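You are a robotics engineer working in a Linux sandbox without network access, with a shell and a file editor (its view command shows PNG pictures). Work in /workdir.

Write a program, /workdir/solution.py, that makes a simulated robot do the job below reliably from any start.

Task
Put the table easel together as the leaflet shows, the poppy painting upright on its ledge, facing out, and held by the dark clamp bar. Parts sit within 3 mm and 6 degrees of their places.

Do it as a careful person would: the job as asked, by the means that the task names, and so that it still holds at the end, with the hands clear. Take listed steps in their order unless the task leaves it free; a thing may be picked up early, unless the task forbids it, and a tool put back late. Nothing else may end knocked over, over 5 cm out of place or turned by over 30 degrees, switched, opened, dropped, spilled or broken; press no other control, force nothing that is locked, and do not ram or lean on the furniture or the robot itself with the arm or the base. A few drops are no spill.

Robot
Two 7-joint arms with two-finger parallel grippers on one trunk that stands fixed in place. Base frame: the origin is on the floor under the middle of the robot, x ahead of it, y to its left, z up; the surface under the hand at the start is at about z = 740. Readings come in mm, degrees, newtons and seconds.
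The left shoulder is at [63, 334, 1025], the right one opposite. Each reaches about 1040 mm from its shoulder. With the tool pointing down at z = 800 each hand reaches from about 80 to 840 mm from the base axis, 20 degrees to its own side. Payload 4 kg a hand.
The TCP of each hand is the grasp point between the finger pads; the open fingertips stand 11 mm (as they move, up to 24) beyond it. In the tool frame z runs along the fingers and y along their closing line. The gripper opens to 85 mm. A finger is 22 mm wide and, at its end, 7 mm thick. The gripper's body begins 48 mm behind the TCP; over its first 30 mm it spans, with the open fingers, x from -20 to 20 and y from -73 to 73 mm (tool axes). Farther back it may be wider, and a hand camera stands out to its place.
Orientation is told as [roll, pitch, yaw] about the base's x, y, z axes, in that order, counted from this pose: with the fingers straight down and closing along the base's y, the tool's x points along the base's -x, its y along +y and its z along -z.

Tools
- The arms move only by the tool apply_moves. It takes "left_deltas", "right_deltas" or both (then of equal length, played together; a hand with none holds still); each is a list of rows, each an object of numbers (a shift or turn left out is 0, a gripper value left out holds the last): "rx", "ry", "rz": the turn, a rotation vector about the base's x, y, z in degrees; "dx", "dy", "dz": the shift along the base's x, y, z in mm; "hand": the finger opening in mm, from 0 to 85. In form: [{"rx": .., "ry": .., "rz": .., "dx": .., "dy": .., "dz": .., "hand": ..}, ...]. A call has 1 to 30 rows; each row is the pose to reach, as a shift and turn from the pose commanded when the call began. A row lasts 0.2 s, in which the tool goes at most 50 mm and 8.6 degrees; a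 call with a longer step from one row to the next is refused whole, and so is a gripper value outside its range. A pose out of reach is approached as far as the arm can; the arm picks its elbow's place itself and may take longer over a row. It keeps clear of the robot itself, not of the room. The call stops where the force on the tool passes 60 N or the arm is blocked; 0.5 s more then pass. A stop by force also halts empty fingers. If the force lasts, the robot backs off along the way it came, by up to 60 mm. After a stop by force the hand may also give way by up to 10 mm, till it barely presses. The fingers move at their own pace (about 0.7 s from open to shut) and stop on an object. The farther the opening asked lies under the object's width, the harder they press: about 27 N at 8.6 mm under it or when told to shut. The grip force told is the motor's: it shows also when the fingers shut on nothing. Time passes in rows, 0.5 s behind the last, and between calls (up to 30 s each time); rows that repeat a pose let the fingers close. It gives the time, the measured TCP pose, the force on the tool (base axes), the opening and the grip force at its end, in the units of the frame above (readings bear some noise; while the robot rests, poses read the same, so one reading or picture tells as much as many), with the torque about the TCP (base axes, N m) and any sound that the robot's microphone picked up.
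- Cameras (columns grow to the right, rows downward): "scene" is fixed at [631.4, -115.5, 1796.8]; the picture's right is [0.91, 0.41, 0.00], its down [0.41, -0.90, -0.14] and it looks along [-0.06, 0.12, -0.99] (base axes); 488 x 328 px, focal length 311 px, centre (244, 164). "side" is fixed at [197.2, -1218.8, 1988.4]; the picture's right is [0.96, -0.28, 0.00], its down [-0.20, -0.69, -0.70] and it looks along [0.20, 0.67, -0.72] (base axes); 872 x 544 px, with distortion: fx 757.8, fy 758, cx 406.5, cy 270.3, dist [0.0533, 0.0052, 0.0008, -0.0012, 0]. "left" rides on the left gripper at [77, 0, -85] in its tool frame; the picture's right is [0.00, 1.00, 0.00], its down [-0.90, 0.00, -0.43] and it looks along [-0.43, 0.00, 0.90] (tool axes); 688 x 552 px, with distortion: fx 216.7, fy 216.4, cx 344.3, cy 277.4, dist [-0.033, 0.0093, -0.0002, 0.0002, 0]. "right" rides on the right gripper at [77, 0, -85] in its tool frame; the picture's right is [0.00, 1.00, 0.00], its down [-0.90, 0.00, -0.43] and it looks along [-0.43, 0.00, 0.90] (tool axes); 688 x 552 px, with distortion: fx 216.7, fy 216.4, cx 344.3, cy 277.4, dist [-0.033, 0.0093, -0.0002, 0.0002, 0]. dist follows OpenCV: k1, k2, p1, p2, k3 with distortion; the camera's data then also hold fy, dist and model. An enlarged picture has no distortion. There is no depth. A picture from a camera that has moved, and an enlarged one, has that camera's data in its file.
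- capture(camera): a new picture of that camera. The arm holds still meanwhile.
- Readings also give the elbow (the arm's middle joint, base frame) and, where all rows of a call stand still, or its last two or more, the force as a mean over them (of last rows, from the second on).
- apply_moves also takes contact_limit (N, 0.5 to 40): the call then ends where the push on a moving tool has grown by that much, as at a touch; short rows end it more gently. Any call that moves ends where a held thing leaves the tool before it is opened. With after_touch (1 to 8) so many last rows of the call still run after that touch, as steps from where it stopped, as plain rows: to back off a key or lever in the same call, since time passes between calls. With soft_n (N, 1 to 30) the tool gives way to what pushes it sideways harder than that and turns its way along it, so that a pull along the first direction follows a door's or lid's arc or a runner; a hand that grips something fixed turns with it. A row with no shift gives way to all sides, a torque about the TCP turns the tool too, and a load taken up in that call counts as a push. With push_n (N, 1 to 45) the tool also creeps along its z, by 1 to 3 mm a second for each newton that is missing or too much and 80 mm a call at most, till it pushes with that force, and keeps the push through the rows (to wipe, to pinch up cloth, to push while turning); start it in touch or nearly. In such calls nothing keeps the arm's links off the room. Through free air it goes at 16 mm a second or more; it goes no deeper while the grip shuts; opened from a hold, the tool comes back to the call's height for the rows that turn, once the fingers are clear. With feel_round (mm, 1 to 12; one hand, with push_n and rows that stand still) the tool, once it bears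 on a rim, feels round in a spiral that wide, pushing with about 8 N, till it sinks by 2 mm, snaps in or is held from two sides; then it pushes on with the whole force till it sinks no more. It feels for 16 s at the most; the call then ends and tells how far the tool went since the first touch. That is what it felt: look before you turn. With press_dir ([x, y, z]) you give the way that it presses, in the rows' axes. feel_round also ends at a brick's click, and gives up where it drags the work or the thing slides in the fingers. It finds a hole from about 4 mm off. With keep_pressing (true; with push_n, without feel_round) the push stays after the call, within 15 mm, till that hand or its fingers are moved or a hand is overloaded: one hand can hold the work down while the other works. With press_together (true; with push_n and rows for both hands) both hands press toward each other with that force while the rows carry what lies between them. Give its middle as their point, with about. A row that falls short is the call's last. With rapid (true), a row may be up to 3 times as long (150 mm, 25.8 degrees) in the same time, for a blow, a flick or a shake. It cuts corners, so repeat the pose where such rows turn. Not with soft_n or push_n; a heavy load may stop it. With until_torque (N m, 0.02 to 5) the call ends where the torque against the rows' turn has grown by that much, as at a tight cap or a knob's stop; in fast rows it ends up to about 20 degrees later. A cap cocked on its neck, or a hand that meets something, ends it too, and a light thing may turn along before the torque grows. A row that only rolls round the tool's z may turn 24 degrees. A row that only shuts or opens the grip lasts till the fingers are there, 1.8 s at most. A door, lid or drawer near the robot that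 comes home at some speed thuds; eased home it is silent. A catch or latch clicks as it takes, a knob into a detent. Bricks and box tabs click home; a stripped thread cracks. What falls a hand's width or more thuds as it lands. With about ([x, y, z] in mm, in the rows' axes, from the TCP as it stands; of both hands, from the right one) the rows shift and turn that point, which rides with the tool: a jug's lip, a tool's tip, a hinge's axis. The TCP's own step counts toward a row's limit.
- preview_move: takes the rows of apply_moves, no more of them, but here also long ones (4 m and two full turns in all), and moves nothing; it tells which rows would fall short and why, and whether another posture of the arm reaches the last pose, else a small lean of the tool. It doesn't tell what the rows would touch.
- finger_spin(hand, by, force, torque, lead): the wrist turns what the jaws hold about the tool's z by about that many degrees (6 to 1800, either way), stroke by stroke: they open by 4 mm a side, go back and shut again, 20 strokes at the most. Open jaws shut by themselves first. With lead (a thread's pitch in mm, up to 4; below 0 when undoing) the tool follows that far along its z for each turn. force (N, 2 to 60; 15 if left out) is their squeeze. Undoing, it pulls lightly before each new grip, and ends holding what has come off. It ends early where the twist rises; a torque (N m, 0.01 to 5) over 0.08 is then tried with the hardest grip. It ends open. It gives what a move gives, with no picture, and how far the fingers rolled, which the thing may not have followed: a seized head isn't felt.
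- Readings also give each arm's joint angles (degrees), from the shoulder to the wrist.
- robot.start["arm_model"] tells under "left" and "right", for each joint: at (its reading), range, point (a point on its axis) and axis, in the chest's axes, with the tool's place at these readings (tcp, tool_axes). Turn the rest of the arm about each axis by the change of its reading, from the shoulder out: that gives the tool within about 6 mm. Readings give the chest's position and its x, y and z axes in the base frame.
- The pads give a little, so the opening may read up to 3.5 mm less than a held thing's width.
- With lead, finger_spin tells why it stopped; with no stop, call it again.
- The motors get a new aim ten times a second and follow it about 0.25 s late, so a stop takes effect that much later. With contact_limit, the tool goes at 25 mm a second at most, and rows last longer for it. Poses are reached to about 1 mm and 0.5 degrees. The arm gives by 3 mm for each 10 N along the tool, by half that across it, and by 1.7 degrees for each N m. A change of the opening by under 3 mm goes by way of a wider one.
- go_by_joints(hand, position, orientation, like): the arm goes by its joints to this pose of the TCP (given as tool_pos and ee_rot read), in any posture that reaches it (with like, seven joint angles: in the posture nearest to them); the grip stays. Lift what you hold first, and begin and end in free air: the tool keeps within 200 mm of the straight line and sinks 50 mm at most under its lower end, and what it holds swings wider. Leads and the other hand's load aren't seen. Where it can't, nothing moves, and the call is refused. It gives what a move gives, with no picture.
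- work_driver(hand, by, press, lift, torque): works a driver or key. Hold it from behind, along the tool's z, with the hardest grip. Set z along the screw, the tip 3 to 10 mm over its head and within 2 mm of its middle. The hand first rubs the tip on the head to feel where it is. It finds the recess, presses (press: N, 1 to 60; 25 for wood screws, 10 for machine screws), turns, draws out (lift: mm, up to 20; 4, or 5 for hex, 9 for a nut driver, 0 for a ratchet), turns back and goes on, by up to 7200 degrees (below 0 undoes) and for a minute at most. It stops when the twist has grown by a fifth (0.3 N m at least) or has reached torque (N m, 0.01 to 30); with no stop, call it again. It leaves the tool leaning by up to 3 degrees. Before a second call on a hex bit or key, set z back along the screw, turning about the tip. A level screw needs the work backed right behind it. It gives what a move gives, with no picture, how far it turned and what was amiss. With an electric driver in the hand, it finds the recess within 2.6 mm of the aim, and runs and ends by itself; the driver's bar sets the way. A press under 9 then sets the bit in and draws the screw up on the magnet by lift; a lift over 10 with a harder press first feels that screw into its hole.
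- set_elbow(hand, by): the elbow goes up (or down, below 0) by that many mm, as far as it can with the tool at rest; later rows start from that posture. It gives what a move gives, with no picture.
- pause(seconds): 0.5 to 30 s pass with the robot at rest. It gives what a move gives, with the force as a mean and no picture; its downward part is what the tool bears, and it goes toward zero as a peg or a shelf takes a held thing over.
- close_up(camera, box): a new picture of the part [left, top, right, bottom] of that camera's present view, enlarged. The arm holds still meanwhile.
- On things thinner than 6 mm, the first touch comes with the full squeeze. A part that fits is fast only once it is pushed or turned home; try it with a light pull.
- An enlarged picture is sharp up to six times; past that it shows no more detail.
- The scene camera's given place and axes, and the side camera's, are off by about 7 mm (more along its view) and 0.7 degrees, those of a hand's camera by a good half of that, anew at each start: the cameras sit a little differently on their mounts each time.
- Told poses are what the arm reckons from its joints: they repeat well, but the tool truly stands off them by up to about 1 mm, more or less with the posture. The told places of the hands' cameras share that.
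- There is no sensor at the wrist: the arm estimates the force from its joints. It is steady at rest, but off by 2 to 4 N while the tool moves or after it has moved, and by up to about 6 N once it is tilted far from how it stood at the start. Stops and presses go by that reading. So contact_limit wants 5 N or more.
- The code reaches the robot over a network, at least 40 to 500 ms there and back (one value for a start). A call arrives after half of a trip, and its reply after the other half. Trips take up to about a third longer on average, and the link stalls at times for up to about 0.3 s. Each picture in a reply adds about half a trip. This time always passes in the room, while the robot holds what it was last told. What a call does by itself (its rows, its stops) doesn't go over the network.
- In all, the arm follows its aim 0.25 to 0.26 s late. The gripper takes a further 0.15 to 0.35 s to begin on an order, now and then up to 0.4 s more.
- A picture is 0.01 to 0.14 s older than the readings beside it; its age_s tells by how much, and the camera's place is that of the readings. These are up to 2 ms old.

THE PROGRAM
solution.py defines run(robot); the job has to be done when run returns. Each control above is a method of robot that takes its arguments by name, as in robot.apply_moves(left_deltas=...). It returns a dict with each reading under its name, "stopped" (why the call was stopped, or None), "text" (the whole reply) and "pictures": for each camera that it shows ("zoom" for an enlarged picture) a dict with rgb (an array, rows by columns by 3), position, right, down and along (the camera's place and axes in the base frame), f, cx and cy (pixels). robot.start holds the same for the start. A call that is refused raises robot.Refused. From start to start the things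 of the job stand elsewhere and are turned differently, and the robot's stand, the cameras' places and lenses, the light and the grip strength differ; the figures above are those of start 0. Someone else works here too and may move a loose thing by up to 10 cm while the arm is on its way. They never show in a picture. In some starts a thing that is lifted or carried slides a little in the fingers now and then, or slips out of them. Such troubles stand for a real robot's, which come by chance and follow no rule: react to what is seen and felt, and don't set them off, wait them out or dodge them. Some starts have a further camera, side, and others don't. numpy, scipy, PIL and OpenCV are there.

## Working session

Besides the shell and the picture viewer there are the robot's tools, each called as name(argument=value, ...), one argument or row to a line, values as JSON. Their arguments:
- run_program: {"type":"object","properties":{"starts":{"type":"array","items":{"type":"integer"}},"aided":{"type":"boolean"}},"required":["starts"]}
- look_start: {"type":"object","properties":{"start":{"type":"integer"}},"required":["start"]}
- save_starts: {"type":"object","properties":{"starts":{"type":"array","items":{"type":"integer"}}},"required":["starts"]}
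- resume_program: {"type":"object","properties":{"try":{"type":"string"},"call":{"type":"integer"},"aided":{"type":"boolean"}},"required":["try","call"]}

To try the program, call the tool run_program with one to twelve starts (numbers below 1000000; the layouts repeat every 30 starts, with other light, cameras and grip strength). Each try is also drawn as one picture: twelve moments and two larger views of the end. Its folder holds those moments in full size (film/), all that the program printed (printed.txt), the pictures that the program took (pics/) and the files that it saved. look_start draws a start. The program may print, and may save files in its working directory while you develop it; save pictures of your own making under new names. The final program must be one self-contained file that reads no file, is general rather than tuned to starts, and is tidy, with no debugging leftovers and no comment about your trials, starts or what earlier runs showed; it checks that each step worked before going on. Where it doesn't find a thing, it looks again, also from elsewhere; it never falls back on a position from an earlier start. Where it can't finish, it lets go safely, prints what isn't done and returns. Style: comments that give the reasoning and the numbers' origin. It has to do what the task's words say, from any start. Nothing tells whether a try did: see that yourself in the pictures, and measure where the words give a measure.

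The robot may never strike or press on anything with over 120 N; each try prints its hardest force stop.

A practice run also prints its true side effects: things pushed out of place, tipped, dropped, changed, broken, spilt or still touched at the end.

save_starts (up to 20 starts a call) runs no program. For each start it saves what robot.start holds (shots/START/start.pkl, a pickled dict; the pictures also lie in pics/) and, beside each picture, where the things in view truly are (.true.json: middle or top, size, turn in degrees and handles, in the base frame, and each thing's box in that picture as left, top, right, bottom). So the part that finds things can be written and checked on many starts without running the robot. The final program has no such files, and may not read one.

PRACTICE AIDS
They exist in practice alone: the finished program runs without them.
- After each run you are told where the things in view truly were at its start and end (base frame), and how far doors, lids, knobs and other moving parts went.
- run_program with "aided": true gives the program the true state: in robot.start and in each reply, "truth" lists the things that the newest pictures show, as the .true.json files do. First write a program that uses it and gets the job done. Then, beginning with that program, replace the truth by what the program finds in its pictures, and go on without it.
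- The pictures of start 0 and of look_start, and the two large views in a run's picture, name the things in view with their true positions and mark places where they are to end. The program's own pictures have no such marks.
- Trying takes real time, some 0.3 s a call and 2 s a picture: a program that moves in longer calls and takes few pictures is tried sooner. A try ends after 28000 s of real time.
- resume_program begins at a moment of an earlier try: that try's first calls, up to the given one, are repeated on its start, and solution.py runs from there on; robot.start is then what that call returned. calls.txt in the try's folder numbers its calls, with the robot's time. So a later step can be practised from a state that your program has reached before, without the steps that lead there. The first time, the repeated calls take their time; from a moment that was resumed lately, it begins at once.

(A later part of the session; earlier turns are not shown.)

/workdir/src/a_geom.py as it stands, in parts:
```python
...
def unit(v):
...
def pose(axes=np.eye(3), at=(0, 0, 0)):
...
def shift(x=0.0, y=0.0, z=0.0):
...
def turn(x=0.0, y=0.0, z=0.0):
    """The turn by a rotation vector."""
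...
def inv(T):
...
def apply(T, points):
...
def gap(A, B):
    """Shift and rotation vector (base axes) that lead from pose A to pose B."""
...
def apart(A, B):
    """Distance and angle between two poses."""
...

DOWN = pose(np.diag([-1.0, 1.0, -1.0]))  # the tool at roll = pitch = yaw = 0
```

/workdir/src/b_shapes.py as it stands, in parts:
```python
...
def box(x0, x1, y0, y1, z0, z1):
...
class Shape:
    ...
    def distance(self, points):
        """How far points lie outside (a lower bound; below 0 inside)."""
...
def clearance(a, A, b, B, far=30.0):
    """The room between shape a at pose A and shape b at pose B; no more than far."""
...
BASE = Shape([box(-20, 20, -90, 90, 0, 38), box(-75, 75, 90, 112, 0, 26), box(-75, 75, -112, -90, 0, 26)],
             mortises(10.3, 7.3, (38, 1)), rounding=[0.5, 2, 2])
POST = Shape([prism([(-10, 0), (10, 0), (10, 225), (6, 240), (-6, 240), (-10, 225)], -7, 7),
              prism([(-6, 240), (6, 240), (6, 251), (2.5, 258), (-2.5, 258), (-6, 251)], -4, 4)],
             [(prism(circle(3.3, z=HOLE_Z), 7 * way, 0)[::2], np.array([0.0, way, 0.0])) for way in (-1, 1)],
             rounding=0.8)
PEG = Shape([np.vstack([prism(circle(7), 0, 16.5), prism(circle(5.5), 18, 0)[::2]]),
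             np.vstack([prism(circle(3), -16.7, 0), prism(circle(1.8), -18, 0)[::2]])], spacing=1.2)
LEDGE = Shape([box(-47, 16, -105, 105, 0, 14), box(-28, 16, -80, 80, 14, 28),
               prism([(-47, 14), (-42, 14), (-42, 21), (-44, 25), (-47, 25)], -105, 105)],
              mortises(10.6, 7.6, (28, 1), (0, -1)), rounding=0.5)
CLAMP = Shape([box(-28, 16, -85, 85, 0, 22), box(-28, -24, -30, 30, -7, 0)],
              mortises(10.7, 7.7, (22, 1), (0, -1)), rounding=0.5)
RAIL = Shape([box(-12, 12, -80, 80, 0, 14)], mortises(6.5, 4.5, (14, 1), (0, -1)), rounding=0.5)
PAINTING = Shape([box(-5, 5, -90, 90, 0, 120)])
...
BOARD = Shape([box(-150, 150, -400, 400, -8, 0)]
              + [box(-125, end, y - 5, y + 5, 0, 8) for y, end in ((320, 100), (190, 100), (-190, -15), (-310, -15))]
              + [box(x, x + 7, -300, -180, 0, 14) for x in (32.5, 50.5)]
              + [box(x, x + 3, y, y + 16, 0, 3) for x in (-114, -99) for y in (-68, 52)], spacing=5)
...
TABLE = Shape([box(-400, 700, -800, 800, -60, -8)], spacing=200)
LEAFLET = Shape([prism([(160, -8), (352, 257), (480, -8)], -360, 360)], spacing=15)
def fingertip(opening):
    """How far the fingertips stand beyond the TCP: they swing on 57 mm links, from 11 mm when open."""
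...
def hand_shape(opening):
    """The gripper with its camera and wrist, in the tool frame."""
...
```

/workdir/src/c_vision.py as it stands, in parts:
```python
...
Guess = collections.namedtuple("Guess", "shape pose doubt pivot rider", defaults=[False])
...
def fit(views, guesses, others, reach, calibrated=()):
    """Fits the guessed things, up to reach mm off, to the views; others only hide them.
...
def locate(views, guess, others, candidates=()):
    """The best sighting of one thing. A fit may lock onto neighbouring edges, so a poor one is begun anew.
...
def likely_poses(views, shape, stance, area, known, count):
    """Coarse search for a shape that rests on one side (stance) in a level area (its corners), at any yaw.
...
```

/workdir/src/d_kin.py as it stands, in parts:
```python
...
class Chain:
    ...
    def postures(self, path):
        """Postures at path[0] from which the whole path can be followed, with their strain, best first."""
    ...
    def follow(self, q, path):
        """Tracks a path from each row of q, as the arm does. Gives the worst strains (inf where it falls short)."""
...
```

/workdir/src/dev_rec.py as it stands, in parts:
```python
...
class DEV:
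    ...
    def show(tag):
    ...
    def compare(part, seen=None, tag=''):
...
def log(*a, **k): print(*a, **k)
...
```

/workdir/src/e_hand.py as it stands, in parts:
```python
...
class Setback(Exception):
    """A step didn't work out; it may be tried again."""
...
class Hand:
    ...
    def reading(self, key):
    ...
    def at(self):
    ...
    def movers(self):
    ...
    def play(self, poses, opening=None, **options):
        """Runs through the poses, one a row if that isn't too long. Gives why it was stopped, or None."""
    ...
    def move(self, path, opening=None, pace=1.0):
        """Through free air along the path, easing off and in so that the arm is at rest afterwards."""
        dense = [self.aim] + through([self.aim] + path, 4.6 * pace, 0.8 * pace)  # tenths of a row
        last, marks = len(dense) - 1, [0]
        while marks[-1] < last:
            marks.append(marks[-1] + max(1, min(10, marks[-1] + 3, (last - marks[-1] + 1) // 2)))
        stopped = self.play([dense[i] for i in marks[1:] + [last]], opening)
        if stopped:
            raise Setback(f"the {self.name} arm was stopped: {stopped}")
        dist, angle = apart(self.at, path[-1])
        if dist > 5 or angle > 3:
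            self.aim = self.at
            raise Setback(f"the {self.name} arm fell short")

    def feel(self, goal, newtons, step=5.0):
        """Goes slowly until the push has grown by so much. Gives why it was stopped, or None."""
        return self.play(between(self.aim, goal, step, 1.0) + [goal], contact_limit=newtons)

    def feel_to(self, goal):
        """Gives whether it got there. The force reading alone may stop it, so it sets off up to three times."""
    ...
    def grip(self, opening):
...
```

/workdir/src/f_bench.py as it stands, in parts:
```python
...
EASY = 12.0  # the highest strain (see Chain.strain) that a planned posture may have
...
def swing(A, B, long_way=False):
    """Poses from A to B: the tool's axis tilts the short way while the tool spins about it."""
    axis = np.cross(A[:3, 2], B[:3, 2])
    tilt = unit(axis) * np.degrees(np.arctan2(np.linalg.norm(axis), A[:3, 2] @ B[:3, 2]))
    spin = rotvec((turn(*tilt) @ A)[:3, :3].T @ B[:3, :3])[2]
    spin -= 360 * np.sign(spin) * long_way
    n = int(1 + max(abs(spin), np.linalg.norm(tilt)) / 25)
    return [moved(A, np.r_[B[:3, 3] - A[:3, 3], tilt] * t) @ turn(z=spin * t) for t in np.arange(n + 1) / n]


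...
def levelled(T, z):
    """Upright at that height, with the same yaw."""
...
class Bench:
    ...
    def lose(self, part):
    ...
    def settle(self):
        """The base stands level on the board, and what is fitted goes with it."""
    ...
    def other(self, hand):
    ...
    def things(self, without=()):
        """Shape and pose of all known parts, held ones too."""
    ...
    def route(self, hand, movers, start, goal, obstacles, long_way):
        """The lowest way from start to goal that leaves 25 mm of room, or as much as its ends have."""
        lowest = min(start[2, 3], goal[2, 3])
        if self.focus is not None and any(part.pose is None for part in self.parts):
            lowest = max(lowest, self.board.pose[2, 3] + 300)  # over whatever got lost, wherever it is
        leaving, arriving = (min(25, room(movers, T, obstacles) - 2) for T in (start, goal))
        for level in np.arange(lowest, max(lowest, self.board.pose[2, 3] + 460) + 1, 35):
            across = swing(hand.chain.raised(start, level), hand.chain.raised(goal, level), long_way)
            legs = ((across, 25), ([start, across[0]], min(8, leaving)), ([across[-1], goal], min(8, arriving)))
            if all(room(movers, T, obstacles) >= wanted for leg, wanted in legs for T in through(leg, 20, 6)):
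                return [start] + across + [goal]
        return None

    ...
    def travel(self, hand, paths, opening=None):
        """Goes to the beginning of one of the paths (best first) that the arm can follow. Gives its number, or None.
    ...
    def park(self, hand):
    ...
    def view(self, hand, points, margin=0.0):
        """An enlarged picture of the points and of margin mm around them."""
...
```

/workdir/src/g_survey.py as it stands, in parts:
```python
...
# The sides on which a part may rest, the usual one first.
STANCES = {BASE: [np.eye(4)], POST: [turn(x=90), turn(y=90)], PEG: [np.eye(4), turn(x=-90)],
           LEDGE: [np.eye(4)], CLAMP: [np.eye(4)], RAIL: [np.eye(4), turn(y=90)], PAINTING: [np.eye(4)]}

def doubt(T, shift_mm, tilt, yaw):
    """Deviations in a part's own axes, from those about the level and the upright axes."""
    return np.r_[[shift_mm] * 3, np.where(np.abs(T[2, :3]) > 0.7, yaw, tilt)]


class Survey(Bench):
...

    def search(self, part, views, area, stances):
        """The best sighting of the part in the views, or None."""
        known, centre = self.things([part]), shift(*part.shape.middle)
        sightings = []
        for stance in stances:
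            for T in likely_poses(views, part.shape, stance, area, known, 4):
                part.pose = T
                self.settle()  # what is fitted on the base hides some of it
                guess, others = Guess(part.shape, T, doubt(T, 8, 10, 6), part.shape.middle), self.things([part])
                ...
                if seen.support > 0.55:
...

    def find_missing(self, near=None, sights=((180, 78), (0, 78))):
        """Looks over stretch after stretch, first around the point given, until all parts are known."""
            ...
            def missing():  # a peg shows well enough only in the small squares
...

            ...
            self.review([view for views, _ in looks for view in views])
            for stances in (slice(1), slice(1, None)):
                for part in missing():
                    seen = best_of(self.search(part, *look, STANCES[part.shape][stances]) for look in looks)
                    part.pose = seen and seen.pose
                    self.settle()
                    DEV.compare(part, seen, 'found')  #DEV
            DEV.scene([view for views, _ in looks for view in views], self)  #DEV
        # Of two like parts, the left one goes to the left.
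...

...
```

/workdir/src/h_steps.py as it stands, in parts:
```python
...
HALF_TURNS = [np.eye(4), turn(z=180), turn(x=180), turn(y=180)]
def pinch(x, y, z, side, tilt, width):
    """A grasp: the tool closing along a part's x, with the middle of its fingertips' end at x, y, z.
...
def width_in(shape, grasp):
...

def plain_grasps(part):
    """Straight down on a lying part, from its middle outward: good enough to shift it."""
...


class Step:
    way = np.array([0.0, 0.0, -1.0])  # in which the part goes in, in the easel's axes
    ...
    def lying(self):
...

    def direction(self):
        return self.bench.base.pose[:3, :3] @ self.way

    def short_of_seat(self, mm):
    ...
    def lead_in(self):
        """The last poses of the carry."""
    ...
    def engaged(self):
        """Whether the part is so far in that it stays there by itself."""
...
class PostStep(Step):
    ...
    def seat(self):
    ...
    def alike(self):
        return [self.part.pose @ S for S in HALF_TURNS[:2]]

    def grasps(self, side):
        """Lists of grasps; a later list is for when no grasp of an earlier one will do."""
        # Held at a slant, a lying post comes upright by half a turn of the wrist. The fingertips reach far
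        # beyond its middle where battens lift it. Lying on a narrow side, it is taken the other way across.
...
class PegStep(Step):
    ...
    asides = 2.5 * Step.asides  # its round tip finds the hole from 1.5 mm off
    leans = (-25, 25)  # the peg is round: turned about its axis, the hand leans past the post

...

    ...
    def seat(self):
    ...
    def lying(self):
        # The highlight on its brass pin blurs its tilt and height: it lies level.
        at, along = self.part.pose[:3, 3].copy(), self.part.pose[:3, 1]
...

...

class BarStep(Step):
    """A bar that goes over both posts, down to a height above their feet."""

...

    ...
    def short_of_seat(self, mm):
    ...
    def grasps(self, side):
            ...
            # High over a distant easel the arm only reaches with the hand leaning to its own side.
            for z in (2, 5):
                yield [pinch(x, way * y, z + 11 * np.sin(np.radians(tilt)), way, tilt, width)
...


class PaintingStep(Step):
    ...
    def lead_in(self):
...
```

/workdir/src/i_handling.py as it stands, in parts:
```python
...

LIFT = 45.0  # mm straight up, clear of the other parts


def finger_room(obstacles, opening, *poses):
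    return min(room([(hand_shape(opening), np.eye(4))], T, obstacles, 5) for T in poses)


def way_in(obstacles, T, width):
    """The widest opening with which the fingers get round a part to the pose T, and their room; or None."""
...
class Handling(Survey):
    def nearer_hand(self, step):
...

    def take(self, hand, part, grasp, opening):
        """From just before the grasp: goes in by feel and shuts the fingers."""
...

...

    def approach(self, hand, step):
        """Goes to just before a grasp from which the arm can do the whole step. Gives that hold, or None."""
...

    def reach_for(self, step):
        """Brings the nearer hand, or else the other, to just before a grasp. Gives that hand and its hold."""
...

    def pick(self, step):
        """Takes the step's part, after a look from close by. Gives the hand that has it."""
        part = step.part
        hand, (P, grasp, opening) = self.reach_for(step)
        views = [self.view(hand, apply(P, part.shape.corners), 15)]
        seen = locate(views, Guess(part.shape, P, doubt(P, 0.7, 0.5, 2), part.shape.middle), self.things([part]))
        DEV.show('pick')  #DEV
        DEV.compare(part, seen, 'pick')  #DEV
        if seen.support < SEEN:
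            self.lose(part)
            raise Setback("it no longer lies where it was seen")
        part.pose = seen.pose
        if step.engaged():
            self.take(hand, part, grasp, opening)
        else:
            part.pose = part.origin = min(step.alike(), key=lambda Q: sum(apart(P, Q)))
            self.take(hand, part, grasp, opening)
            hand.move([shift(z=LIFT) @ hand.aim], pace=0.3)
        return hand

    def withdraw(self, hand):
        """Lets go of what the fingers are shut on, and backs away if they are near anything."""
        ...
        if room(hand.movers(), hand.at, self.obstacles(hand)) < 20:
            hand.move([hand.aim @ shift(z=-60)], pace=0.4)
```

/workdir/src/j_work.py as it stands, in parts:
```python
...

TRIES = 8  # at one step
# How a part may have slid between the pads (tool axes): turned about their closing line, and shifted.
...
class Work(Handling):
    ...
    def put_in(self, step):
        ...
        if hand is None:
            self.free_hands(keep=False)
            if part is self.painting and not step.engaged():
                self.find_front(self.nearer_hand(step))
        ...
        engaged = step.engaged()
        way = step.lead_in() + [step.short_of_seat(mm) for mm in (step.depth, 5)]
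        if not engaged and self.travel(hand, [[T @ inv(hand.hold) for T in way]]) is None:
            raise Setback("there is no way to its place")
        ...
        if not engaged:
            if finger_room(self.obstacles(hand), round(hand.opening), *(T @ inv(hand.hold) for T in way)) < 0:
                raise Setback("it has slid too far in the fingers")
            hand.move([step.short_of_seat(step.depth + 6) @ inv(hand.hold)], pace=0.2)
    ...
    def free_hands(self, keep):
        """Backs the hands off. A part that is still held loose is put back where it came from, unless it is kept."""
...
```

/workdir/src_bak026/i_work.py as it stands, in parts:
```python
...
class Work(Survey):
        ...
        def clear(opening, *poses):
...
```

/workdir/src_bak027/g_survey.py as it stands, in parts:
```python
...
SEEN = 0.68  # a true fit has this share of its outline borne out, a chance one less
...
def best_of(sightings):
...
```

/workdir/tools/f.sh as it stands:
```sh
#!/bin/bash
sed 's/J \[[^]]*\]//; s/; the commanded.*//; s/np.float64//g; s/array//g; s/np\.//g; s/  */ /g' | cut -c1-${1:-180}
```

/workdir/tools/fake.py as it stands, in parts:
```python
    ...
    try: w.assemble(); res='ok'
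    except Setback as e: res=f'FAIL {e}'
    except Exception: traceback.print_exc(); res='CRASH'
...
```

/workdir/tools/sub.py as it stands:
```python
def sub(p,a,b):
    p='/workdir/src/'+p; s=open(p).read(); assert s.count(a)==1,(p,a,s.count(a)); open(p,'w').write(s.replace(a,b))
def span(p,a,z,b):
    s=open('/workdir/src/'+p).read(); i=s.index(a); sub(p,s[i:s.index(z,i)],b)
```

```bash
cd /workdir && f=runs/031_start17/dev.txt; n=$(grep -n "grasp top rail" $f | head -1 | cut -d: -f1); sed -n "$n,$((n+60))p" $f | grep -v "^board" | bash tools/f.sh 200 | head -42; echo; grep "rail\|aside" runs/031_start18/dev.txt | grep -v cand | head -6 | bash tools/f.sh; grep -B3 -A3 "no way" runs/031_start20/dev.txt | bash tools/f.sh; grep "found peg\|review peg\|review post\|found post" runs/031_start20/dev.txt runs/031_start15/dev.txt | bash tools/f.sh
```

```text
grasp top rail 5 10 4
pick top rail [ 533.83 -282.35 763.22] [-5.07 0.64 14.57] (1.0, 208) err [ 0.83 -0.35 1.22]
 #348 t=697.4 r apply [533.5, -276.7, 826.7] [-1.3, -5.0, -75.7] F [-1.4, 0.4, 0.1] o 37.6 0.0 
 #349 t=700.5 r apply [533.5, -280.4, 782.2] [-1.2, -5.0, -75.7] F [-2.0, -1.0, -0.2] o 37.6 0.0 {'contact_limit': 10}
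 #350 t=702.3 r apply [533.5, -280.4, 782.4] [-1.2, -5.1, -75.6] F [-1.5, -1.4, 0.0] o 24.0 22.1 
 #351 t=704.7 r apply [533.5, -280.6, 827.1] [-1.2, -5.0, -75.6] F [-1.3, -0.6, -1.2] o 24.0 21.7 
 #353 t=708.5 r apply [537.3, -242.2, 1073.0] [-0.7, -4.3, -77.4] F [-1.0, 1.2, -0.5] o 0.0 18.0 heard: thud stopped in row 13 (right hand): the held thing left the tool
The top rail: it slipped out of the fingers.
 #354 t=710.3 r apply [537.2, -246.0, 1072.5] [-0.8, -4.5, -77.8] F [-2.1, -0.2, 0.1] o 10.0 0.0 
 #355 t=712.8 r apply [536.9, -241.6, 1132.2] [-0.8, -4.5, -77.8] F [-1.7, 0.2, -1.3] o 10.0 0.0 
 #357 t=715.7 r apply [453.9, -324.7, 1054.4] [0.0, -0.2, -90.4] F [-0.9, -1.6, -1.2] o 10.0 0.1 
 #360 t=719.4 r apply [620.9, -324.3, 1055.0] [-0.1, -0.2, -90.4] F [-1.8, 0.1, 0.7] o 10.0 0.1 
review base [575.62 15.66 767.56] [ 0.28 0.18 -0.03] (1.0, 167) err [0.62 0.66 0.56]
 cand top rail [ 529.88 -281.16 762.9 ] 0.92 440 0.0
 cand top rail [ 529.88 -281.16 762.9 ] 0.92 440 0.0
 cand top rail [ 526.04 -266.22 761.68] 0.47 438 -0.6
 cand top rail [ 526.04 -266.22 761.68] 0.47 438 -0.6
found top rail [ 529.88 -281.16 762.9 ] [-4.99 -0.22 14.33] (0.92, 440) err [ 0.88 -0.16 0.9 ]
 #363 t=733.0 r apply [521.9, -251.5, 838.7] [-0.5, -17.4, -75.7] F [-3.1, -1.1, -1.0] o 38.0 0.1 
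grasp top rail 5 10 3
pick top rail [ 529.73 -281.32 762.78] [ 0.06 -7.44 -165.48] (1.0, 220) err [ 0.73 -0.32 0.78]
 #365 t=735.2 r apply [522.9, -255.9, 824.3] [-0.5, -17.4, -75.8] F [-1.9, -1.1, -0.9] o 38.0 0.0 
 #366 t=738.2 r apply [525.5, -269.3, 780.8] [-0.5, -17.4, -75.7] F [-1.8, -1.5, -1.7] o 38.0 0.0 {'contact_limit': 10}
The top rail: the fingers met something on their way.
 #367 t=740.6 r apply [521.6, -251.7, 839.0] [-0.5, -17.4, -75.8] F [-1.5, -0.7, -1.3] o 38.0 0.0 
 #369 t=744.2 r apply [446.1, -361.4, 1055.0] [-0.2, -0.2, -90.3] F [-0.4, -1.0, -2.0] o 38.0 0.1 
 #372 t=747.9 r apply [613.1, -362.2, 1054.7] [-0.2, -0.2, -90.3] F [-0.6, -0.7, 1.0] o 38.0 0.1 
review base [575.72 16.46 767.51] [ 0.18 -0.06 -0.28] (1.0, 18) err None
review top rail [ 529.84 -281.22 763.19] [ -1.17 -7.33 -165.54] (0.95, 434) err [ 0.84 -0.22 1.19]
 #375 t=755.5 r apply [523.0, -251.7, 839.5] [-1.3, -17.3, -75.7] F [-1.6, -0.9, -1.3] o 38.0 0.0 
grasp top rail 5 10 9
pick top rail [ 529.7 -281.39 763.09] [ -1.03 -7.47 -165.52] (1.0, 220) err [ 0.7 -0.39 1.09]
 #377 t=757.6 r apply [523.5, -256.1, 824.7] [-1.4, -17.3, -75.8] F [-2.2, -0.4, -1.0] o 38.0 0.0 
 #378 t=760.5 r apply [526.3, -268.3, 782.0] [-1.3, -17.3, -75.8] F [-2.4, -0.9, -1.0] o 38.0 0.2 {'contact_limit': 10}
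The top rail: the fingers met something on their way.
 #379 t=762.9 r apply [522.9, -251.5, 839.1] [-1.3, -17.3, -75.8] F [-2.4, -0.4, -2.2] o 38.0 0.2 
 #381 t=766.5 r apply [446.0, -362.2, 1054.9] [0.0, -0.4, -90.4] F [-0.2, 0.3, -1.7] o 38.0 0.0 
 #384 t=770.1 r apply [612.8, -361.8, 1054.8] [0.0, -0.4, -90.4] F [-0.9, 0.8, -1.1] o 38.0 0.1 
review base [575.9 16.21 767.51] [ 0.12 0.08 -0.15] (0.95, 44) err None
review top rail [ 529.83 -281.27 763.25] [ -1.77 -7.4 -165.55] (0.94, 434) err [ 0.83 -0.27 1.25]
 #387 t=777.4 r apply [523.9, -251.3, 839.7] [-2.0, -17.0, -75.7] F [-1.1, -0.3, -0.7] o 38.0 0.1 
grasp top rail 5 10 9

found top rail [ 476.15 -157.34 756.08] [ -5.26 -0.72 -177.4 ] (1.0, 406) err [-1.85 -0.34 1.08]
review top rail [ 476.15 -157.34 756.08] [ -5.26 -0.72 -177.4 ] (0.0, 0) err [-1.85 -0.34 1.08]
aside [-8.49 8.49 0. 0. 0. 0. ]
The top rail: there is no way to take it.
review top rail [ 476.43 -157.2 756.23] [ -3.29 -0.5 -177.37] (0.97, 434) err [-1.57 -0.2 1.23]
aside [-8.49 8.49 0. 0. 0. 0. ]
 #153 t=308.7 l apply [435.5, 403.5, 1089.3] [-0.4, 0.0, -135.4] F [-0.9, -1.6, -0.7] o 24.0 0.0 
 #154 t=310.8 l apply [435.6, 403.4, 1089.3] [-0.4, 0.0, -135.4] F [-1.4, -1.4, -0.8] o 84.8 0.1 
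aside False
The right peg: there is no way to take it.
 #156 t=315.3 r apply [381.4, -113.1, 1055.2] [0.2, 0.1, -89.9] F [-0.8, 0.0, 0.7] o 31.6 0.0 
 #159 t=318.5 r apply [547.9, -113.5, 1055.1] [0.2, 0.1, -89.9] F [0.6, -1.1, -0.4] o 31.6 0.1 
board [571.12 16.6 748.81] 0.9 402
runs/031_start20/dev.txt:found post [ 469.11 -238.42 764.11] [89.61 0.06 -0.06] (1.0, 481) err [-0.89 0.58 1.11]
runs/031_start20/dev.txt:found post [469.8 268.71 764.73] [ -2.44 -126.14 -126.23] (0.92, 499) err [-0.2 -0.29 1.73]
runs/031_start20/dev.txt:review post [ 469.11 -238.42 764.11] [89.61 0.06 -0.06] (0.0, 0) err [-0.89 0.58 1.11]
runs/031_start20/dev.txt:review post [469.8 268.71 764.73] [ -2.44 -126.14 -126.23] (0.0, 0) err [-0.2 -0.29 1.73]
runs/031_start20/dev.txt:found peg [464.44 -36.27 749.5 ] [ 11.82 -14.36 -177.19] (0.95, 105) err [-0.56 -0.27 -5.5 ]
runs/031_start20/dev.txt:found peg [464.66 67.44 755.07] [ 0.12 1.56 -0.09] (0.94, 182) err [-0.34 1.44 0.07]
runs/031_start20/dev.txt:review peg [466.23 -34.6 752.46] [ -0.35 0.53 179.55] (0.96, 181) err [ 1.23 1.4 -2.54]
runs/031_start15/dev.txt:found post [ 320.24 -288.99 763.76] [89.78 0.17 -0.17] (1.0, 481) err [0.24 0.01 0.76]
runs/031_start15/dev.txt:found post [319.96 219.62 764.13] [ -0.13 -126.93 -127.57] (0.93, 485) err [-0.04 0.62 1.13]
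runs/031_start15/dev.txt:review post [ 320.24 -288.99 763.76] [89.78 0.17 -0.17] (0.0, 0) err [0.24 0.01 0.76]
runs/031_start15/dev.txt:review post [319.96 219.62 764.13] [ -0.13 -126.93 -127.57] (0.0, 0) err [-0.04 0.62 1.13]
runs/031_start15/dev.txt:found peg [315.6 16.03 754.77] [-0.03 2.76 0.31] (0.93, 183) err [ 0.6 0.03 -0.23]
runs/031_start15/dev.txt:found peg [315.72 -86.76 753.68] [ 3.43 0.03 178.77] (0.9, 182) err [ 0.72 -0.76 -1.32]
runs/031_start15/dev.txt:review post [ 320.24 -288.99 763.76] [89.78 0.17 -0.17] (0.0, 0) err [0.24 0.01 0.76]
runs/031_start15/dev.txt:review peg [315.12 15.86 754.29] [0.81 2.71 0.38] (1.0, 187) err [ 0.12 -0.14 -0.71]
runs/031_start15/dev.txt:review peg [315.72 -86.76 753.68] [ 3.43 0.03 178.77] (0.0, 0) err [ 0.72 -0.76 -1.32]
runs/031_start15/dev.txt:found post [320.49 231.53 763.9 ] [ -0.97 126.37 126.99] (0.92, 492) err [0.49 0.53 0.9 ]
runs/031_start15/dev.txt:found peg [313.17 -86.47 751.92] [-1.11 0. -0.37] (0.81, 160) err [-1.83 -0.47 -3.08]
runs/031_start15/dev.txt:found peg [315.3 -85.94 754.71] [ 1.31 2.47 179.94] (0.96, 194) err [ 0.3 0.06 -0.29]
```

```bash
cd /workdir && cat > /tmp/e.py <<'EOF'
exec(open('/workdir/tools/sub.py').read())
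span('e_hand.py','''        if stopped:
            raise Setback(f"the {self.name} arm was stopped''','    def feel(self','''        dist, angle = apart(self.at, path[-1])
        if stopped or dist > 8 or angle > 3 or np.linalg.norm(self.reading("contact_force")) > 12 and dist > 1.5:
            self.play([self.at] * 2)  # so as not to bear on whatever is in the way
            self.aim = self.at
            raise Setback(f"the {self.name} arm fell short")
        if dist > 1.5 or angle > 1:  # poses are reached better than this: a sudden stop has put the aim off
            self.aim = self.at
            self.play(path[-1:] * 2)

''')
sub('f_bench.py','''        for level in np.arange(lowest, max(lowest''','''        if arriving < -2:
            return None
        for level in np.arange(lowest, max(lowest''')
sub('a_geom.py','''DOWN = pose(''','''def onto(a, b):
    """The rotation vector that turns direction a onto direction b."""
    axis = np.cross(a, b)
    return unit(axis) * np.degrees(np.arctan2(np.linalg.norm(axis), a @ b))


X, Y, Z = np.eye(3)
DOWN = pose(''')
sub('f_bench.py','''    axis = np.cross(A[:3, 2], B[:3, 2])
    tilt = unit(axis) * np.degrees(np.arctan2(np.linalg.norm(axis), A[:3, 2] @ B[:3, 2]))
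''','''    tilt = onto(A[:3, 2], B[:3, 2])
''')
span('g_survey.py','STANCES = {','\n\ndef doubt','''ON_SIDE, ON_END = [turn(y=90), turn(y=-90)], [turn(x=-90), turn(x=90)]
STANCES = {BASE: [np.eye(4)], POST: [ON_END[0], ON_SIDE[0]], PEG: [np.eye(4), ON_END[0]],
           LEDGE: [np.eye(4), *ON_SIDE, turn(x=180), *ON_END], CLAMP: [np.eye(4), *ON_SIDE, *ON_END],
           RAIL: [np.eye(4), ON_SIDE[0], ON_END[0]], PAINTING: [np.eye(4), ON_SIDE[0], ON_END[0]]}
''')
span('g_survey.py','    def search(self','    def find_missing','''    def sightings(self, part, stance, views, area):
        """Where the views show the part resting on that side. Among so many poses, chance ones reach 0.8."""
        known, centre = self.things([part]), shift(*part.shape.middle)
        for T in likely_poses(views, part.shape, stance, area, known, 4):
            part.pose = T
            self.settle()  # what is fitted on the base hides some of it
            guess, others = Guess(part.shape, T, doubt(T, 8, 10, 6), part.shape.middle), self.things([part])
            seen = fit(views, [guess], others, 8)[0]
            if seen.support > 0.55:
                seen = locate(views, guess._replace(pose=seen.pose, doubt=guess.doubt / 2), others)
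            # It has to rest on something without reaching into it, and mustn't be its twin.
            room = min(clearance(part.shape, seen.pose, *thing) for thing in known + [(TABLE, self.board.pose)])
            twin = any(shape is part.shape and apart(P @ centre, seen.pose @ centre)[0] < 10 for shape, P in known)
            log('   cand', part.name, apply(seen.pose, part.shape.middle), round(seen.support, 2), seen.samples, round(room, 1))  #DEV
            if seen.support > (0.8 if part.shape is PEG else 0.74) and seen.samples > 100 and abs(room) < 4 and not twin:
                yield seen

    def search(self, part, looks):
        """The best sighting of the part, or None. Each of two views leads in turn: in one it may be hidden."""
        best = None
        for stance, order in itertools.product(STANCES[part.shape], (1, -1)):
            for views, area in looks:
                best = best_of([best, *self.sightings(part, stance, views[::order], area)])
            if best and best.support > 0.87:
                break
        return best

''')
span('g_survey.py','            for stances in (slice(1)','            DEV.scene','''            for part in missing():
                seen = self.search(part, looks)
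                part.pose = seen and seen.pose
                self.settle()
                DEV.compare(part, seen, 'found')  #DEV
''')
span('h_steps.py','def plain_grasps','class Step:','''def upper_axis(P):
    """Which of a part's own axes points up."""
    return max((way * axis for axis in (X, Y, Z) for way in (1, -1)), key=lambda axis: P[2, :3] @ axis)


def passing_grasps(shape, up, new_up):
    """Grasps, from a part's middle outward, that come from above both now and with new_up pointing up.

    To tip it over, the hand leans half-way toward that side.
    """
    level = [way * axis for axis in (X, Y, Z) for way in (1, -1) if not axis @ up]
    leans = [(along, 0) for along in level] if new_up @ up else [(new_up, tilt) for tilt in (45, 35, 55)]
    outs = sorted(itertools.product(range(-3, 105, 7), repeat=2), key=sum)
    for out, (along, tilt), camera in itertools.product(outs, leans, (1, -1)):
        axes, closing = np.array([up, along]), camera * np.cross(along, up)
        half, width = np.ptp(shape.corners @ axes.T, axis=0) / 2, round(np.ptp(shape.corners @ closing))
        lean = np.array([np.cos(np.radians(tilt)), np.sin(np.radians(tilt))])
        if width < 70 and (out <= np.maximum(-3, half - 10)).all():
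            tip = shape.middle + np.maximum(out, 11 * lean[::-1] + 2 - half) @ axes  # its corners 2 mm off the board
            grasp = pose(np.c_[np.cross(lean @ axes, closing), closing, -lean @ axes], tip) @ shift(z=-fingertip(width))
            if clearance(hand_shape(width + 8), grasp, shape, np.eye(4), 5) > 3 and (half - out).min() < 30:
                yield grasp


''')
sub('h_steps.py','''    def direction(self):''','''    def next_up(self):
        """The part's axes that it should be tipped up to; none if it rests on a side from which it can be taken.

        The fingers can't span its length, so from any other side it goes by way of standing on end.
        """
        if any(P[2, 2] > 0.7 for P in self.alike()):
            return []
        return [Z] if upper_axis(self.part.pose) @ Y else [Y, -Y]

    def direction(self):''')
sub('h_steps.py','''        return [self.part.pose @ S for S in HALF_TURNS[:2]]
''','''        return [self.part.pose @ S for S in HALF_TURNS[:2]]

    def next_up(self):
        return []
''')
span('h_steps.py','''        # The highlight on its brass pin''','class BarStep','''        # The highlight on its brass pin blurs its tilt and height: it lies level, or stands on its head.
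        P, board = self.part.pose, self.bench.board.pose
        x, y, z = apply(inv(board), P[:3, 3])
        floor = 0 if BOARD.distance(np.array([(x, y, -4)]))[0] < 0 else -8
        stance, height = (turn(x=-90), 18) if self.next_up() else (np.eye(4), 7)
        return levelled(P, board[2, 3] + (z if z > floor + height + 4 else floor + height)) @ stance

    def alike(self):
        return [self.lying() @ turn(y=way * self.lean) for way in (1, -1)]

    def next_up(self):
        return [X, -X, Z, -Z] if upper_axis(self.part.pose) @ Y else []

    def grasps(self, side):
        for way in (-side, side):  # to the front if it can: behind, the camera comes close to the painting
            yield [turn(y=way * self.lean) @ pinch(0, 12.3, -1.0, 1, 13, 14)]


''')
sub('h_steps.py','leans = (-25, 25)  #','lean = 25.0  #')
sub('h_steps.py','for z in (2, 5):','for z in (2, 5, 8):')

span('i_handling.py','    def take(self','    def approach','''    def look_close(self, hand, step, P):
        """Brings the pose of the step's part, about to be taken at P, up to date: someone may have moved it."""
        part = step.part
        views = [self.view(hand, apply(P, part.shape.corners), 15)]
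        seen = locate(views, Guess(part.shape, P, doubt(P, 0.7, 0.5, 2), part.shape.middle), self.things([part]))
        DEV.show('pick')  #DEV
        DEV.compare(part, seen, 'pick')  #DEV
        if seen.support < SEEN:
            self.lose(part)
            raise Setback("it no longer lies where it was seen")
        part.pose = seen.pose
        if not step.engaged() and not step.next_up():
            part.pose = min([step.lying(), *step.alike()], key=lambda Q: sum(apart(P, Q)))

    def take(self, hand, step, P, grasp, opening):
        """From just before the grasp: looks, goes in by feel, shuts the fingers and lifts a loose part clear."""
        part = step.part
        self.look_close(hand, step, P)
        T, width = part.pose @ grasp, width_in(part.shape, grasp)
        hand.move([T @ shift(z=-45)], opening)
        if not hand.feel_to(T):
            raise Setback("the fingers met something on their way")
        hand.grip(0)
        if abs(hand.opening - width) > 2.5:
            raise Setback(f"the fingers shut to {hand.opening:.0f} mm, not {width}")
        hand.load, hand.hold, hand.width = part, inv(grasp), hand.opening
        if not step.engaged():
            part.origin = part.pose
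            hand.move([shift(z=LIFT) @ hand.aim], pace=0.3)

    def lay(self, hand, P):
        """Sets the held part down by feel and lets go."""
        T = P @ inv(hand.hold)
        if self.travel(hand, [[shift(z=LIFT) @ T, T]]) is None:
            raise Setback("there is no way to set it down")
        hand.feel_to(T)
        self.withdraw(hand)

    def free_places(self, shape, P, up, obstacles):
        """Where a part at P could rest with that axis up: close by on what bears it now, or flat on the board."""
        if upper_axis(P) @ up:
            for mm, angle in [(0, 0), *itertools.product((12, 20, 35), range(0, 360, 45))]:
                Q = shift(*apply(turn(z=angle), mm * X)) @ P
                if 0.5 < room([(shape, np.eye(4))], shift(z=3) @ Q, obstacles) < 6:
                    yield Q
        flat = turn(*onto(P[:3, :3] @ up, Z)) @ pose(P[:3, :3]) @ shift(*-shape.middle)
        height = -apply(flat, shape.corners)[:, 2].min()
        spots = apply(self.board.pose, [(x, y, height) for x in range(-120, 121, 30) for y in range(-360, 361, 30)])
        for spot in sorted(spots, key=lambda spot: np.linalg.norm(spot - apply(P, shape.middle))):
            if all(room([(shape, flat)], shift(*spot + margin), obstacles) > 1.5 for margin in box(-7, 7, -7, 7, 2, 2)[::2]):
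                yield shift(*spot) @ flat

    def handy(self, hand, step, P):
        """Whether the hand could go on with the step's part if that lay at P, or 4 mm short of there."""
        part, now = step.part, step.part.pose
        part.pose = shift(*4 * unit((now - P)[:2, 3])) @ P
        half_way, holds = step.next_up(), next(self.holds(hand, step), [])
        part.pose = now
        paths = (swing(Q @ grasp, step.seat() @ grasp, long_way) for Q, grasp, _ in holds[:2] for long_way in (False, True))
        return bool(half_way) or any((hand.chain.postures(path)[1] < EASY).any() for path in paths)

    def set_aside(self, hand, step):
        """Shifts, turns or tips the step's part, held wherever it is free, for a proper grasp. Gives whether it did."""
        shape, start = step.part.shape, step.lying()
        obstacles, up, middle = self.obstacles(hand, [step.part]), upper_axis(start), shift(*apply(start, shape.middle))

        def opening(P, grasp):
            entry = way_in(obstacles, P @ grasp, width_in(shape, grasp))
            return entry and entry[0]

        for new_up in step.next_up() or [up]:
            grasps = first(4, (grasp for grasp in passing_grasps(shape, up, new_up) if opening(start, grasp)))
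            for yaw in (0, 180, 90, -90) if grasps else ():
                places = first(40, self.free_places(shape, middle @ turn(z=yaw) @ inv(middle) @ start, new_up, obstacles))
                places = first(2, (P for P in places if sum(apart(start, P)) > 10
                                   and any(opening(P, grasp) for grasp in grasps) and self.handy(hand, step, P)))
                plans = [([start @ grasp @ shift(z=-60), *swing(start @ grasp, P @ grasp, long_way)], P, grasp)
                         for P, grasp, long_way in itertools.product(places, grasps, (False, True)) if opening(P, grasp)]
                k = self.travel(hand, [plan[0] for plan in plans], opening(start, grasps[0]))
                log('aside', new_up, yaw, len(grasps), len(places), k, k is not None and gap(start, plans[k][1]))  #DEV
                if k is not None:
                    _, P, grasp = plans[k]
                    self.take(hand, step, start, grasp, opening(start, grasp))
                    step.part.origin = P
                    self.lay(hand, P)
                    return True
        return False

''')
span('i_handling.py','    def reach_for','    def withdraw','''    def pick(self, step):
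        """Takes the step's part with the nearer hand, or else the other. Gives the hand that has it."""
        nearer = self.nearer_hand(step)
        hands = [nearer] if step.side else [nearer, self.other(nearer)]
        # The leaflet's room is a cautious guess, but where the part lies it can't be.
        farthest = apply(inv(self.board.pose) @ step.part.pose, step.part.shape.corners)[:, 0].max()
        attempts = list(itertools.product(hands, sorted({0, max(0, farthest + 25 - LEAFLET.corners[:, 0].min())})))
        for hand, self.leaflet_back in attempts:
            self.park(self.other(hand))
            hold = self.approach(hand, step)
            if hold:
                self.take(hand, step, *hold)
                return hand
        for hand, self.leaflet_back in [] if step.engaged() else attempts:
            self.park(self.other(hand))
            if self.set_aside(hand, step):
                raise Setback("it had to be set down otherwise first")
        raise Setback("there is no way to take it")

''')
sub('j_work.py','''                raise Setback("it has slid too far''','''                self.free_hands(keep=False)
                raise Setback("it has slid too far''')
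sub('j_work.py','''        way = step.lead_in() + [step.short_of_seat(mm) for mm in (step.depth, 5)]
        if not engaged and self.travel(hand, [[T @ inv(hand.hold) for T in way]]) is None:''','''
        def way():
            return [T @ inv(hand.hold) for T in step.lead_in() + [step.short_of_seat(mm) for mm in (step.depth, 5)]]

        if not engaged and self.travel(hand, [way()]) is None:''')
sub('j_work.py','*(T @ inv(hand.hold) for T in way)) < 0','*way()) < 0')
sub('j_work.py','TRIES = 8 ','TRIES = 10 ')
sub('i_handling.py','def finger_room(','''def first(count, items):
    return list(itertools.islice(items, count))


def finger_room(''')
EOF
python3 /tmp/e.py; grep -n "first" src/[a-j]_*.py | grep -v '"""\|#' | cut -c1-140
```

```text
src/c_vision.py:257:    first = fit(views, [guess], others, 4)[0]
src/c_vision.py:258:    if first.support > SURE or first.samples < 20:
src/c_vision.py:259:        return first
src/c_vision.py:275:    Compares the edges of its upper faces with the first view's on a grid; the best places then
src/d_kin.py:71:        first, ok = self.solve(path[0], seeds, 30)
src/d_kin.py:72:        first = first[ok & ~wound_up(first)]
src/d_kin.py:73:        worst = self.follow(first, path) if len(first) else np.zeros(0)
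src/d_kin.py:75:        return first[order], worst[order]
src/d_kin.py:79:        worst, at_first = np.zeros(len(q)), self.strain(q)
src/d_kin.py:84:            worst = np.where(ok, np.maximum(worst, strain * (strain > at_first + 1)), np.inf)
src/e_hand.py:82:        for first in range(0, len(poses), 30):
src/e_hand.py:83:            batch = poses[first:first + 30]
src/i_handling.py:8:def first(count, items):
src/i_handling.py:120:            grasps = first(4, (grasp for grasp in passing_grasps(shape, up, new_up) if opening(start, grasp)))
src/i_handling.py:122:                places = first(40, self.free_places(shape, middle @ turn(z=yaw) @ inv(middle) @ start, new_up, obstacl
src/i_handling.py:123:                places = first(2, (P for P in places if sum(apart(start, P)) > 10
src/i_handling.py:171:                raise Setback("it had to be set down otherwise first")
```

```bash
cd /workdir && sed -i 's/\bfirst(\([0-9c]\)/at_most(\1/' src/i_handling.py && sed -i 's/except Setback as e/except (Setback,Impasse) as e/' tools/fake.py && export OMP_NUM_THREADS=1 && cat > /tmp/tw1.py <<'EOF'
def put(p,st,x,y,yaw):
    R=turn(z=yaw)@st@shift(*-p.shape.middle); Q=B@shift(x,y,-apply(R,p.shape.corners)[:,2].min())@R
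    while clearance(p.shape,Q,BOARD,B)<-0.01: Q=shift(z=1)@Q
    w.true[p]=Q
put(w.pegs[0],turn(x=-90),-120,90,0); put(w.pegs[1],turn(x=-90),-70,-50,0)
put(w.rail,turn(y=90),-50,-250,10)
put(w.ledge,turn(x=180) if n%2 else turn(y=90),-30,255,5)
EOF
(TWEAK="$(cat /tmp/tw1.py)" timeout 560 python3 tools/fake.py 19 0 > /tmp/f1.txt 2>&1 & timeout 560 python3 tools/fake.py 18 16 15 10 22 > /tmp/f2.txt 2>&1; wait); cat /tmp/f1.txt /tmp/f2.txt | cut -c1-260
```

```text
The left peg: there is no way to set it down.
The left peg: there is no way to its place.
The left peg: there is no way to set it down.
The left peg: there is no way to its place.
The left peg: there is no way to set it down.
The left peg: there is no way to its place.
The left peg: there is no way to set it down.
The left peg: there is no way to its place.
The left peg: there is no way to set it down.
The left peg: there is no way to its place.
19 FAIL 10 tries at the left peg came to nothing t=281 calls=62 strain=6.3 cpu=20 |lepo |ripo |lepe posture:l gbj aside:[ posture:l gbj posture:l gbj NOFACE NOFACE |lepe posture:l gbj posture:l gbj NOFACE NOFACE |lepe posture:l gbj posture:l gbj NOFACE NOFACE 
The left peg: there is no way to set it down.
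The left peg: there is no way to its place.
The left peg: there is no way to set it down.
The left peg: there is no way to its place.
The left peg: there is no way to set it down.
The left peg: there is no way to its place.
The left peg: there is no way to set it down.
The left peg: there is no way to its place.
The left peg: there is no way to set it down.
The left peg: there is no way to its place.
0 FAIL 10 tries at the left peg came to nothing t=311 calls=61 strain=6.3 cpu=23 |lepo |ripo |lepe posture:l gbj aside:[ posture:l gbj posture:l gbj posture:l gbj NOFACE NOFACE |lepe posture:l gbj posture:l gbj posture:l gbj NOFACE NOFACE |lepe posture:l gbj p
18 ok t=556 calls=179 strain=9.3 cpu=48 |lepo |ripo |lepe posture:l gbj |ripe |le |pa |clba |tora gbj
16 ok t=589 calls=183 strain=12.5 cpu=39 |lepo |ripo posture:r gbj |lepe posture:l gbj posture:l gbj |ripe gbj |le |pa |clba gbj |tora gbj
The left post: it had to be set down otherwise first.
15 ok t=580 calls=194 strain=10.5 cpu=50 |lepo aside:[ |lepo posture:l gbj |ripo |lepe |ripe |le |pa |clba |tora
10 ok t=548 calls=185 strain=10.2 cpu=39 |lepo |ripo |lepe |ripe posture:r gbj |le |pa |clba |tora
22 ok t=539 calls=180 strain=11.2 cpu=50 |lepo |ripo |lepe posture:l gbj |ripe |le |pa |clba |tora
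```

```bash
cd /workdir && cat > /tmp/e.py <<'EOF'
exec(open('/workdir/tools/sub.py').read())
sub('i_handling.py','''                    step.part.origin = P
''','')
EOF
python3 /tmp/e.py; export OMP_NUM_THREADS=1; cat > /tmp/tw2.py <<'EOF'
_lay=Work.lay
def lay(s,h,P):
    T=P@inv(h.hold); print('LAY',P[:3,3],T[:3,2],h.at[:3,2],[round(room(h.movers(),Q,s.obstacles(h)),1) for Q in (h.at,shift(z=45)@T,T)],[ (h.chain.follow(h.joints,swing(h.at,T,l)), bool(s.route(h,h.movers(),h.at,shift(z=45)@T,s.obstacles(h),l))) for l in (0,1)], h.joints, h.chain.postures([T])); raise SystemExit
Work.lay=lay
EOF
TWEAK="$(cat /tmp/tw1.py /tmp/tw2.py)" timeout 560 python3 tools/fake.py 19 -v | tail -12 | cut -c1-400
```

```text
   l [430.  55. 780.] [  0. -45.  -0.] [ 38.  53. -31. 131. 113.  66.  14.] 12.0
   l [430.  55. 825.] [  0. -45.  -0.] [ 37.  45. -34. 131. 107.  63.  22.] 
LAY [450.  85. 755.] [-0.71  0.   -0.71] [ 0.71  0.   -0.71] [30.0, np.float64(4.9), np.float64(-0.0)] [(array([6.31]), True), (array([inf]), True)] [[ 36.74  44.52 -33.55 131.01 106.89  62.64  21.61]] (array([[ 10.8 ,  75.8 , -32.09,  48.23,   9.45, 100.72, 146.72],
       [ 12.64,  74.61, -25.9 ,  48.38,   4.58, 100.4 , 149.59],
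       [  7.48,  78.8 , -44.66,  47.96,  19.49, 102.12, 140.91],
       [ 16.37,  72.94, -14.34,  48.68,  -4.37, 100.42, 154.94],
       [  6.61,  79.85, -48.49,  47.88,  22.58, 102.74, 139.16],
       [  4.13,  83.97, -61.85,  47.68,  33.44, 105.63, 133.28],
       [ 21.01,  71.95,  -0.96,  49.06, -14.52, 101.43, 161.  ],
       [ 22.42,  71.86,   3.02,  49.18, -17.49, 101.93, 162.77],
       [  2.43,  89.84, -78.63,  47.53,  47.13, 110.73, 126.56],
       [ 28.67,  72.57,  20.63,  49.68, -30.5 , 105.21, 170.28]]), array([ 5.04,  5.09,  5.72,  6.  ,  6.05,  7.71,  8.31,  9.25, 11.07, 14.79]))
```

```bash
cd /workdir && cat > /tmp/e.py <<'EOF'
exec(open('/workdir/tools/sub.py').read())
span('i_handling.py','    def set_aside','    def pick(','''    def errands(self, hand, part, P, grasp, goals):
        """The tool's clear paths, either way round, to take a part at P and bring it through the goal poses."""
        T, way = P @ grasp, [Q @ grasp for Q in goals]
        movers = [(hand_shape(width_in(part.shape, grasp)), np.eye(4)), (part.shape, inv(grasp))]
        for long_way in (False, True):
            carry = self.route(hand, movers, shift(z=LIFT) @ T, way[0], self.obstacles(hand, [part]), long_way)
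            if carry:
                yield [T @ BACK, T, *carry, *way, way[-1] @ BACK]

    def set_aside(self, hand, step):
        """Shifts, turns or tips the step's part, held wherever it is free, for a proper grasp. Gives whether it did."""
        part, shape, start = step.part, step.part.shape, step.lying()
        obstacles, up, middle = self.obstacles(hand, [part]), upper_axis(start), shift(*apply(start, shape.middle))

        def opening(P, grasp):
            entry = way_in(obstacles, P @ grasp, width_in(shape, grasp))
            return entry and finger_room(obstacles, entry[0], P @ grasp @ BACK, shift(z=LIFT) @ P @ grasp) > 4 and entry[0]

        for new_up, yaw in itertools.product(step.next_up() or [up], (0, 180, 90, -90)):
            grasps = at_most(3, (grasp for grasp in passing_grasps(shape, up, new_up) if opening(start, grasp)))
            places = self.free_places(shape, middle @ turn(z=yaw) @ inv(middle) @ start, new_up, obstacles)
            places = at_most(3, (P for P in at_most(40 * bool(grasps), places) if sum(apart(start, P)) > 10
                                 and any(opening(P, grasp) for grasp in grasps) and self.handy(hand, step, P)))
            plans = [(path, P, grasp) for P, grasp in itertools.product(places, grasps) if opening(P, grasp)
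                     for path in self.errands(hand, part, start, grasp, [shift(z=LIFT) @ P, P])]
            k = self.travel(hand, [plan[0] for plan in plans], plans and opening(start, plans[0][2]))
            log('aside', new_up, yaw, len(grasps), len(places), k, k is not None and gap(start, plans[k][1]))  #DEV
            if k is not None:
                _, P, grasp = plans[k]
                self.take(hand, step, start, grasp, opening(start, grasp))
                self.lay(hand, P)
                return True
        return False

    def approach(self, hand, step):
        """Goes to just before a grasp from which the arm can do the whole step. Gives that hold, or None."""
        def paths(P, grasp, _):
            if step.engaged():
                return [[P @ grasp @ BACK, P @ grasp, step.seat() @ grasp]]
            return self.errands(hand, step.part, P, grasp, step.lead_in() + [step.seat()])

        for holds in self.holds(hand, step):
            plans = [(path, hold) for hold in holds for path in paths(*hold)]
            k = self.travel(hand, [path for path, _ in plans], holds[0][2])
            log('grasp', step.title, len(holds), len(plans), k)  #DEV
            if k is not None:
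                return plans[k][1]
        return None

''')
sub('i_handling.py','''other parts
''','''other parts
BACK = shift(z=-60)  # along the tool, to just before a grasp
''')
sub('i_handling.py','hand.aim @ shift(z=-60)','hand.aim @ BACK')
EOF
python3 /tmp/e.py; export OMP_NUM_THREADS=1; (TWEAK="$(cat /tmp/tw1.py)" timeout 560 python3 tools/fake.py 19 16 > /tmp/f1.txt 2>&1 & TWEAK="$(cat /tmp/tw1.py)" timeout 560 python3 tools/fake.py 0 21 > /tmp/f2.txt 2>&1; wait); cat /tmp/f1.txt /tmp/f2.txt | uniq -c | cut -c1-360
```

```text
      1 The left peg: it had to be set down otherwise first.
      9 The left peg: the left arm finds no way back.
      1 19 FAIL 10 tries at the left peg came to nothing t=219 calls=66 strain=17.3 cpu=27 |lepo |ripo |lepe aside:[ aside:[ aside:[ aside:[ posture:l gbj aside:[ SHORT posture:l posture:l posture:l posture:l posture:l posture:l posture:l posture:l posture:l
      1 The left peg: it had to be set down otherwise first.
      1 The right peg: it had to be set down otherwise first.
      2 The ledge: it had to be set down otherwise first.
      2 The top rail: it had to be set down otherwise first.
      1 16 ok t=802 calls=245 strain=11.9 cpu=98 |lepo |ripo posture:r gbj |lepe aside:[ aside:[ aside:[ aside:[ aside:[ aside:[ aside:[ aside:[ aside:[ |lepe posture:l gbj |ripe gbj aside:[ aside:[ aside:[ aside:[ aside:[ aside:[ |le gbj aside:[ |le aside:[ aside:[ |le |pa |clba gbj |tora aside:[ |tora aside:[ posture:r gbj aside:[ |tora
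      1 The left peg: it had to be set down otherwise first.
      1 The right peg: it had to be set down otherwise first.
      1 The ledge: it had to be set down otherwise first.
      9 The ledge: there is no way to take it.
      1 0 FAIL 10 tries at the ledge came to nothing t=454 calls=146 strain=9.8 cpu=148 |lepo |ripo |lepe aside:[ aside:[ aside:[ aside:[ aside:[ posture:l gbj aside:[ |lepe |ripe aside:[ aside:[ aside:[ aside:[ aside:[ aside:[ |le aside:[ |le aside:[ aside:[ aside:[ aside:[ aside:[ aside:[ aside:[ aside:[ |le aside:[ aside:[ aside:[ aside:[ aside:[ aside:[ 
      1 The left peg: it had to be set down otherwise first.
      1 The right peg: it had to be set down otherwise first.
      1 The ledge: it had to be set down otherwise first.
      9 The ledge: there is no way to take it.
      1 21 FAIL 10 tries at the ledge came to nothing t=475 calls=150 strain=9.0 cpu=153 |lepo |ripo posture:r gbj |lepe aside:[ aside:[ aside:[ aside:[ aside:[ aside:[ aside:[ aside:[ aside:[ |lepe posture:l gbj |ripe aside:[ aside:[ aside:[ aside:[ aside:[ aside:[ |le aside:[ aside:[ aside:[ aside:[ aside:[ |le aside:[ aside:[ aside:[ aside:[ aside:[ aside
```

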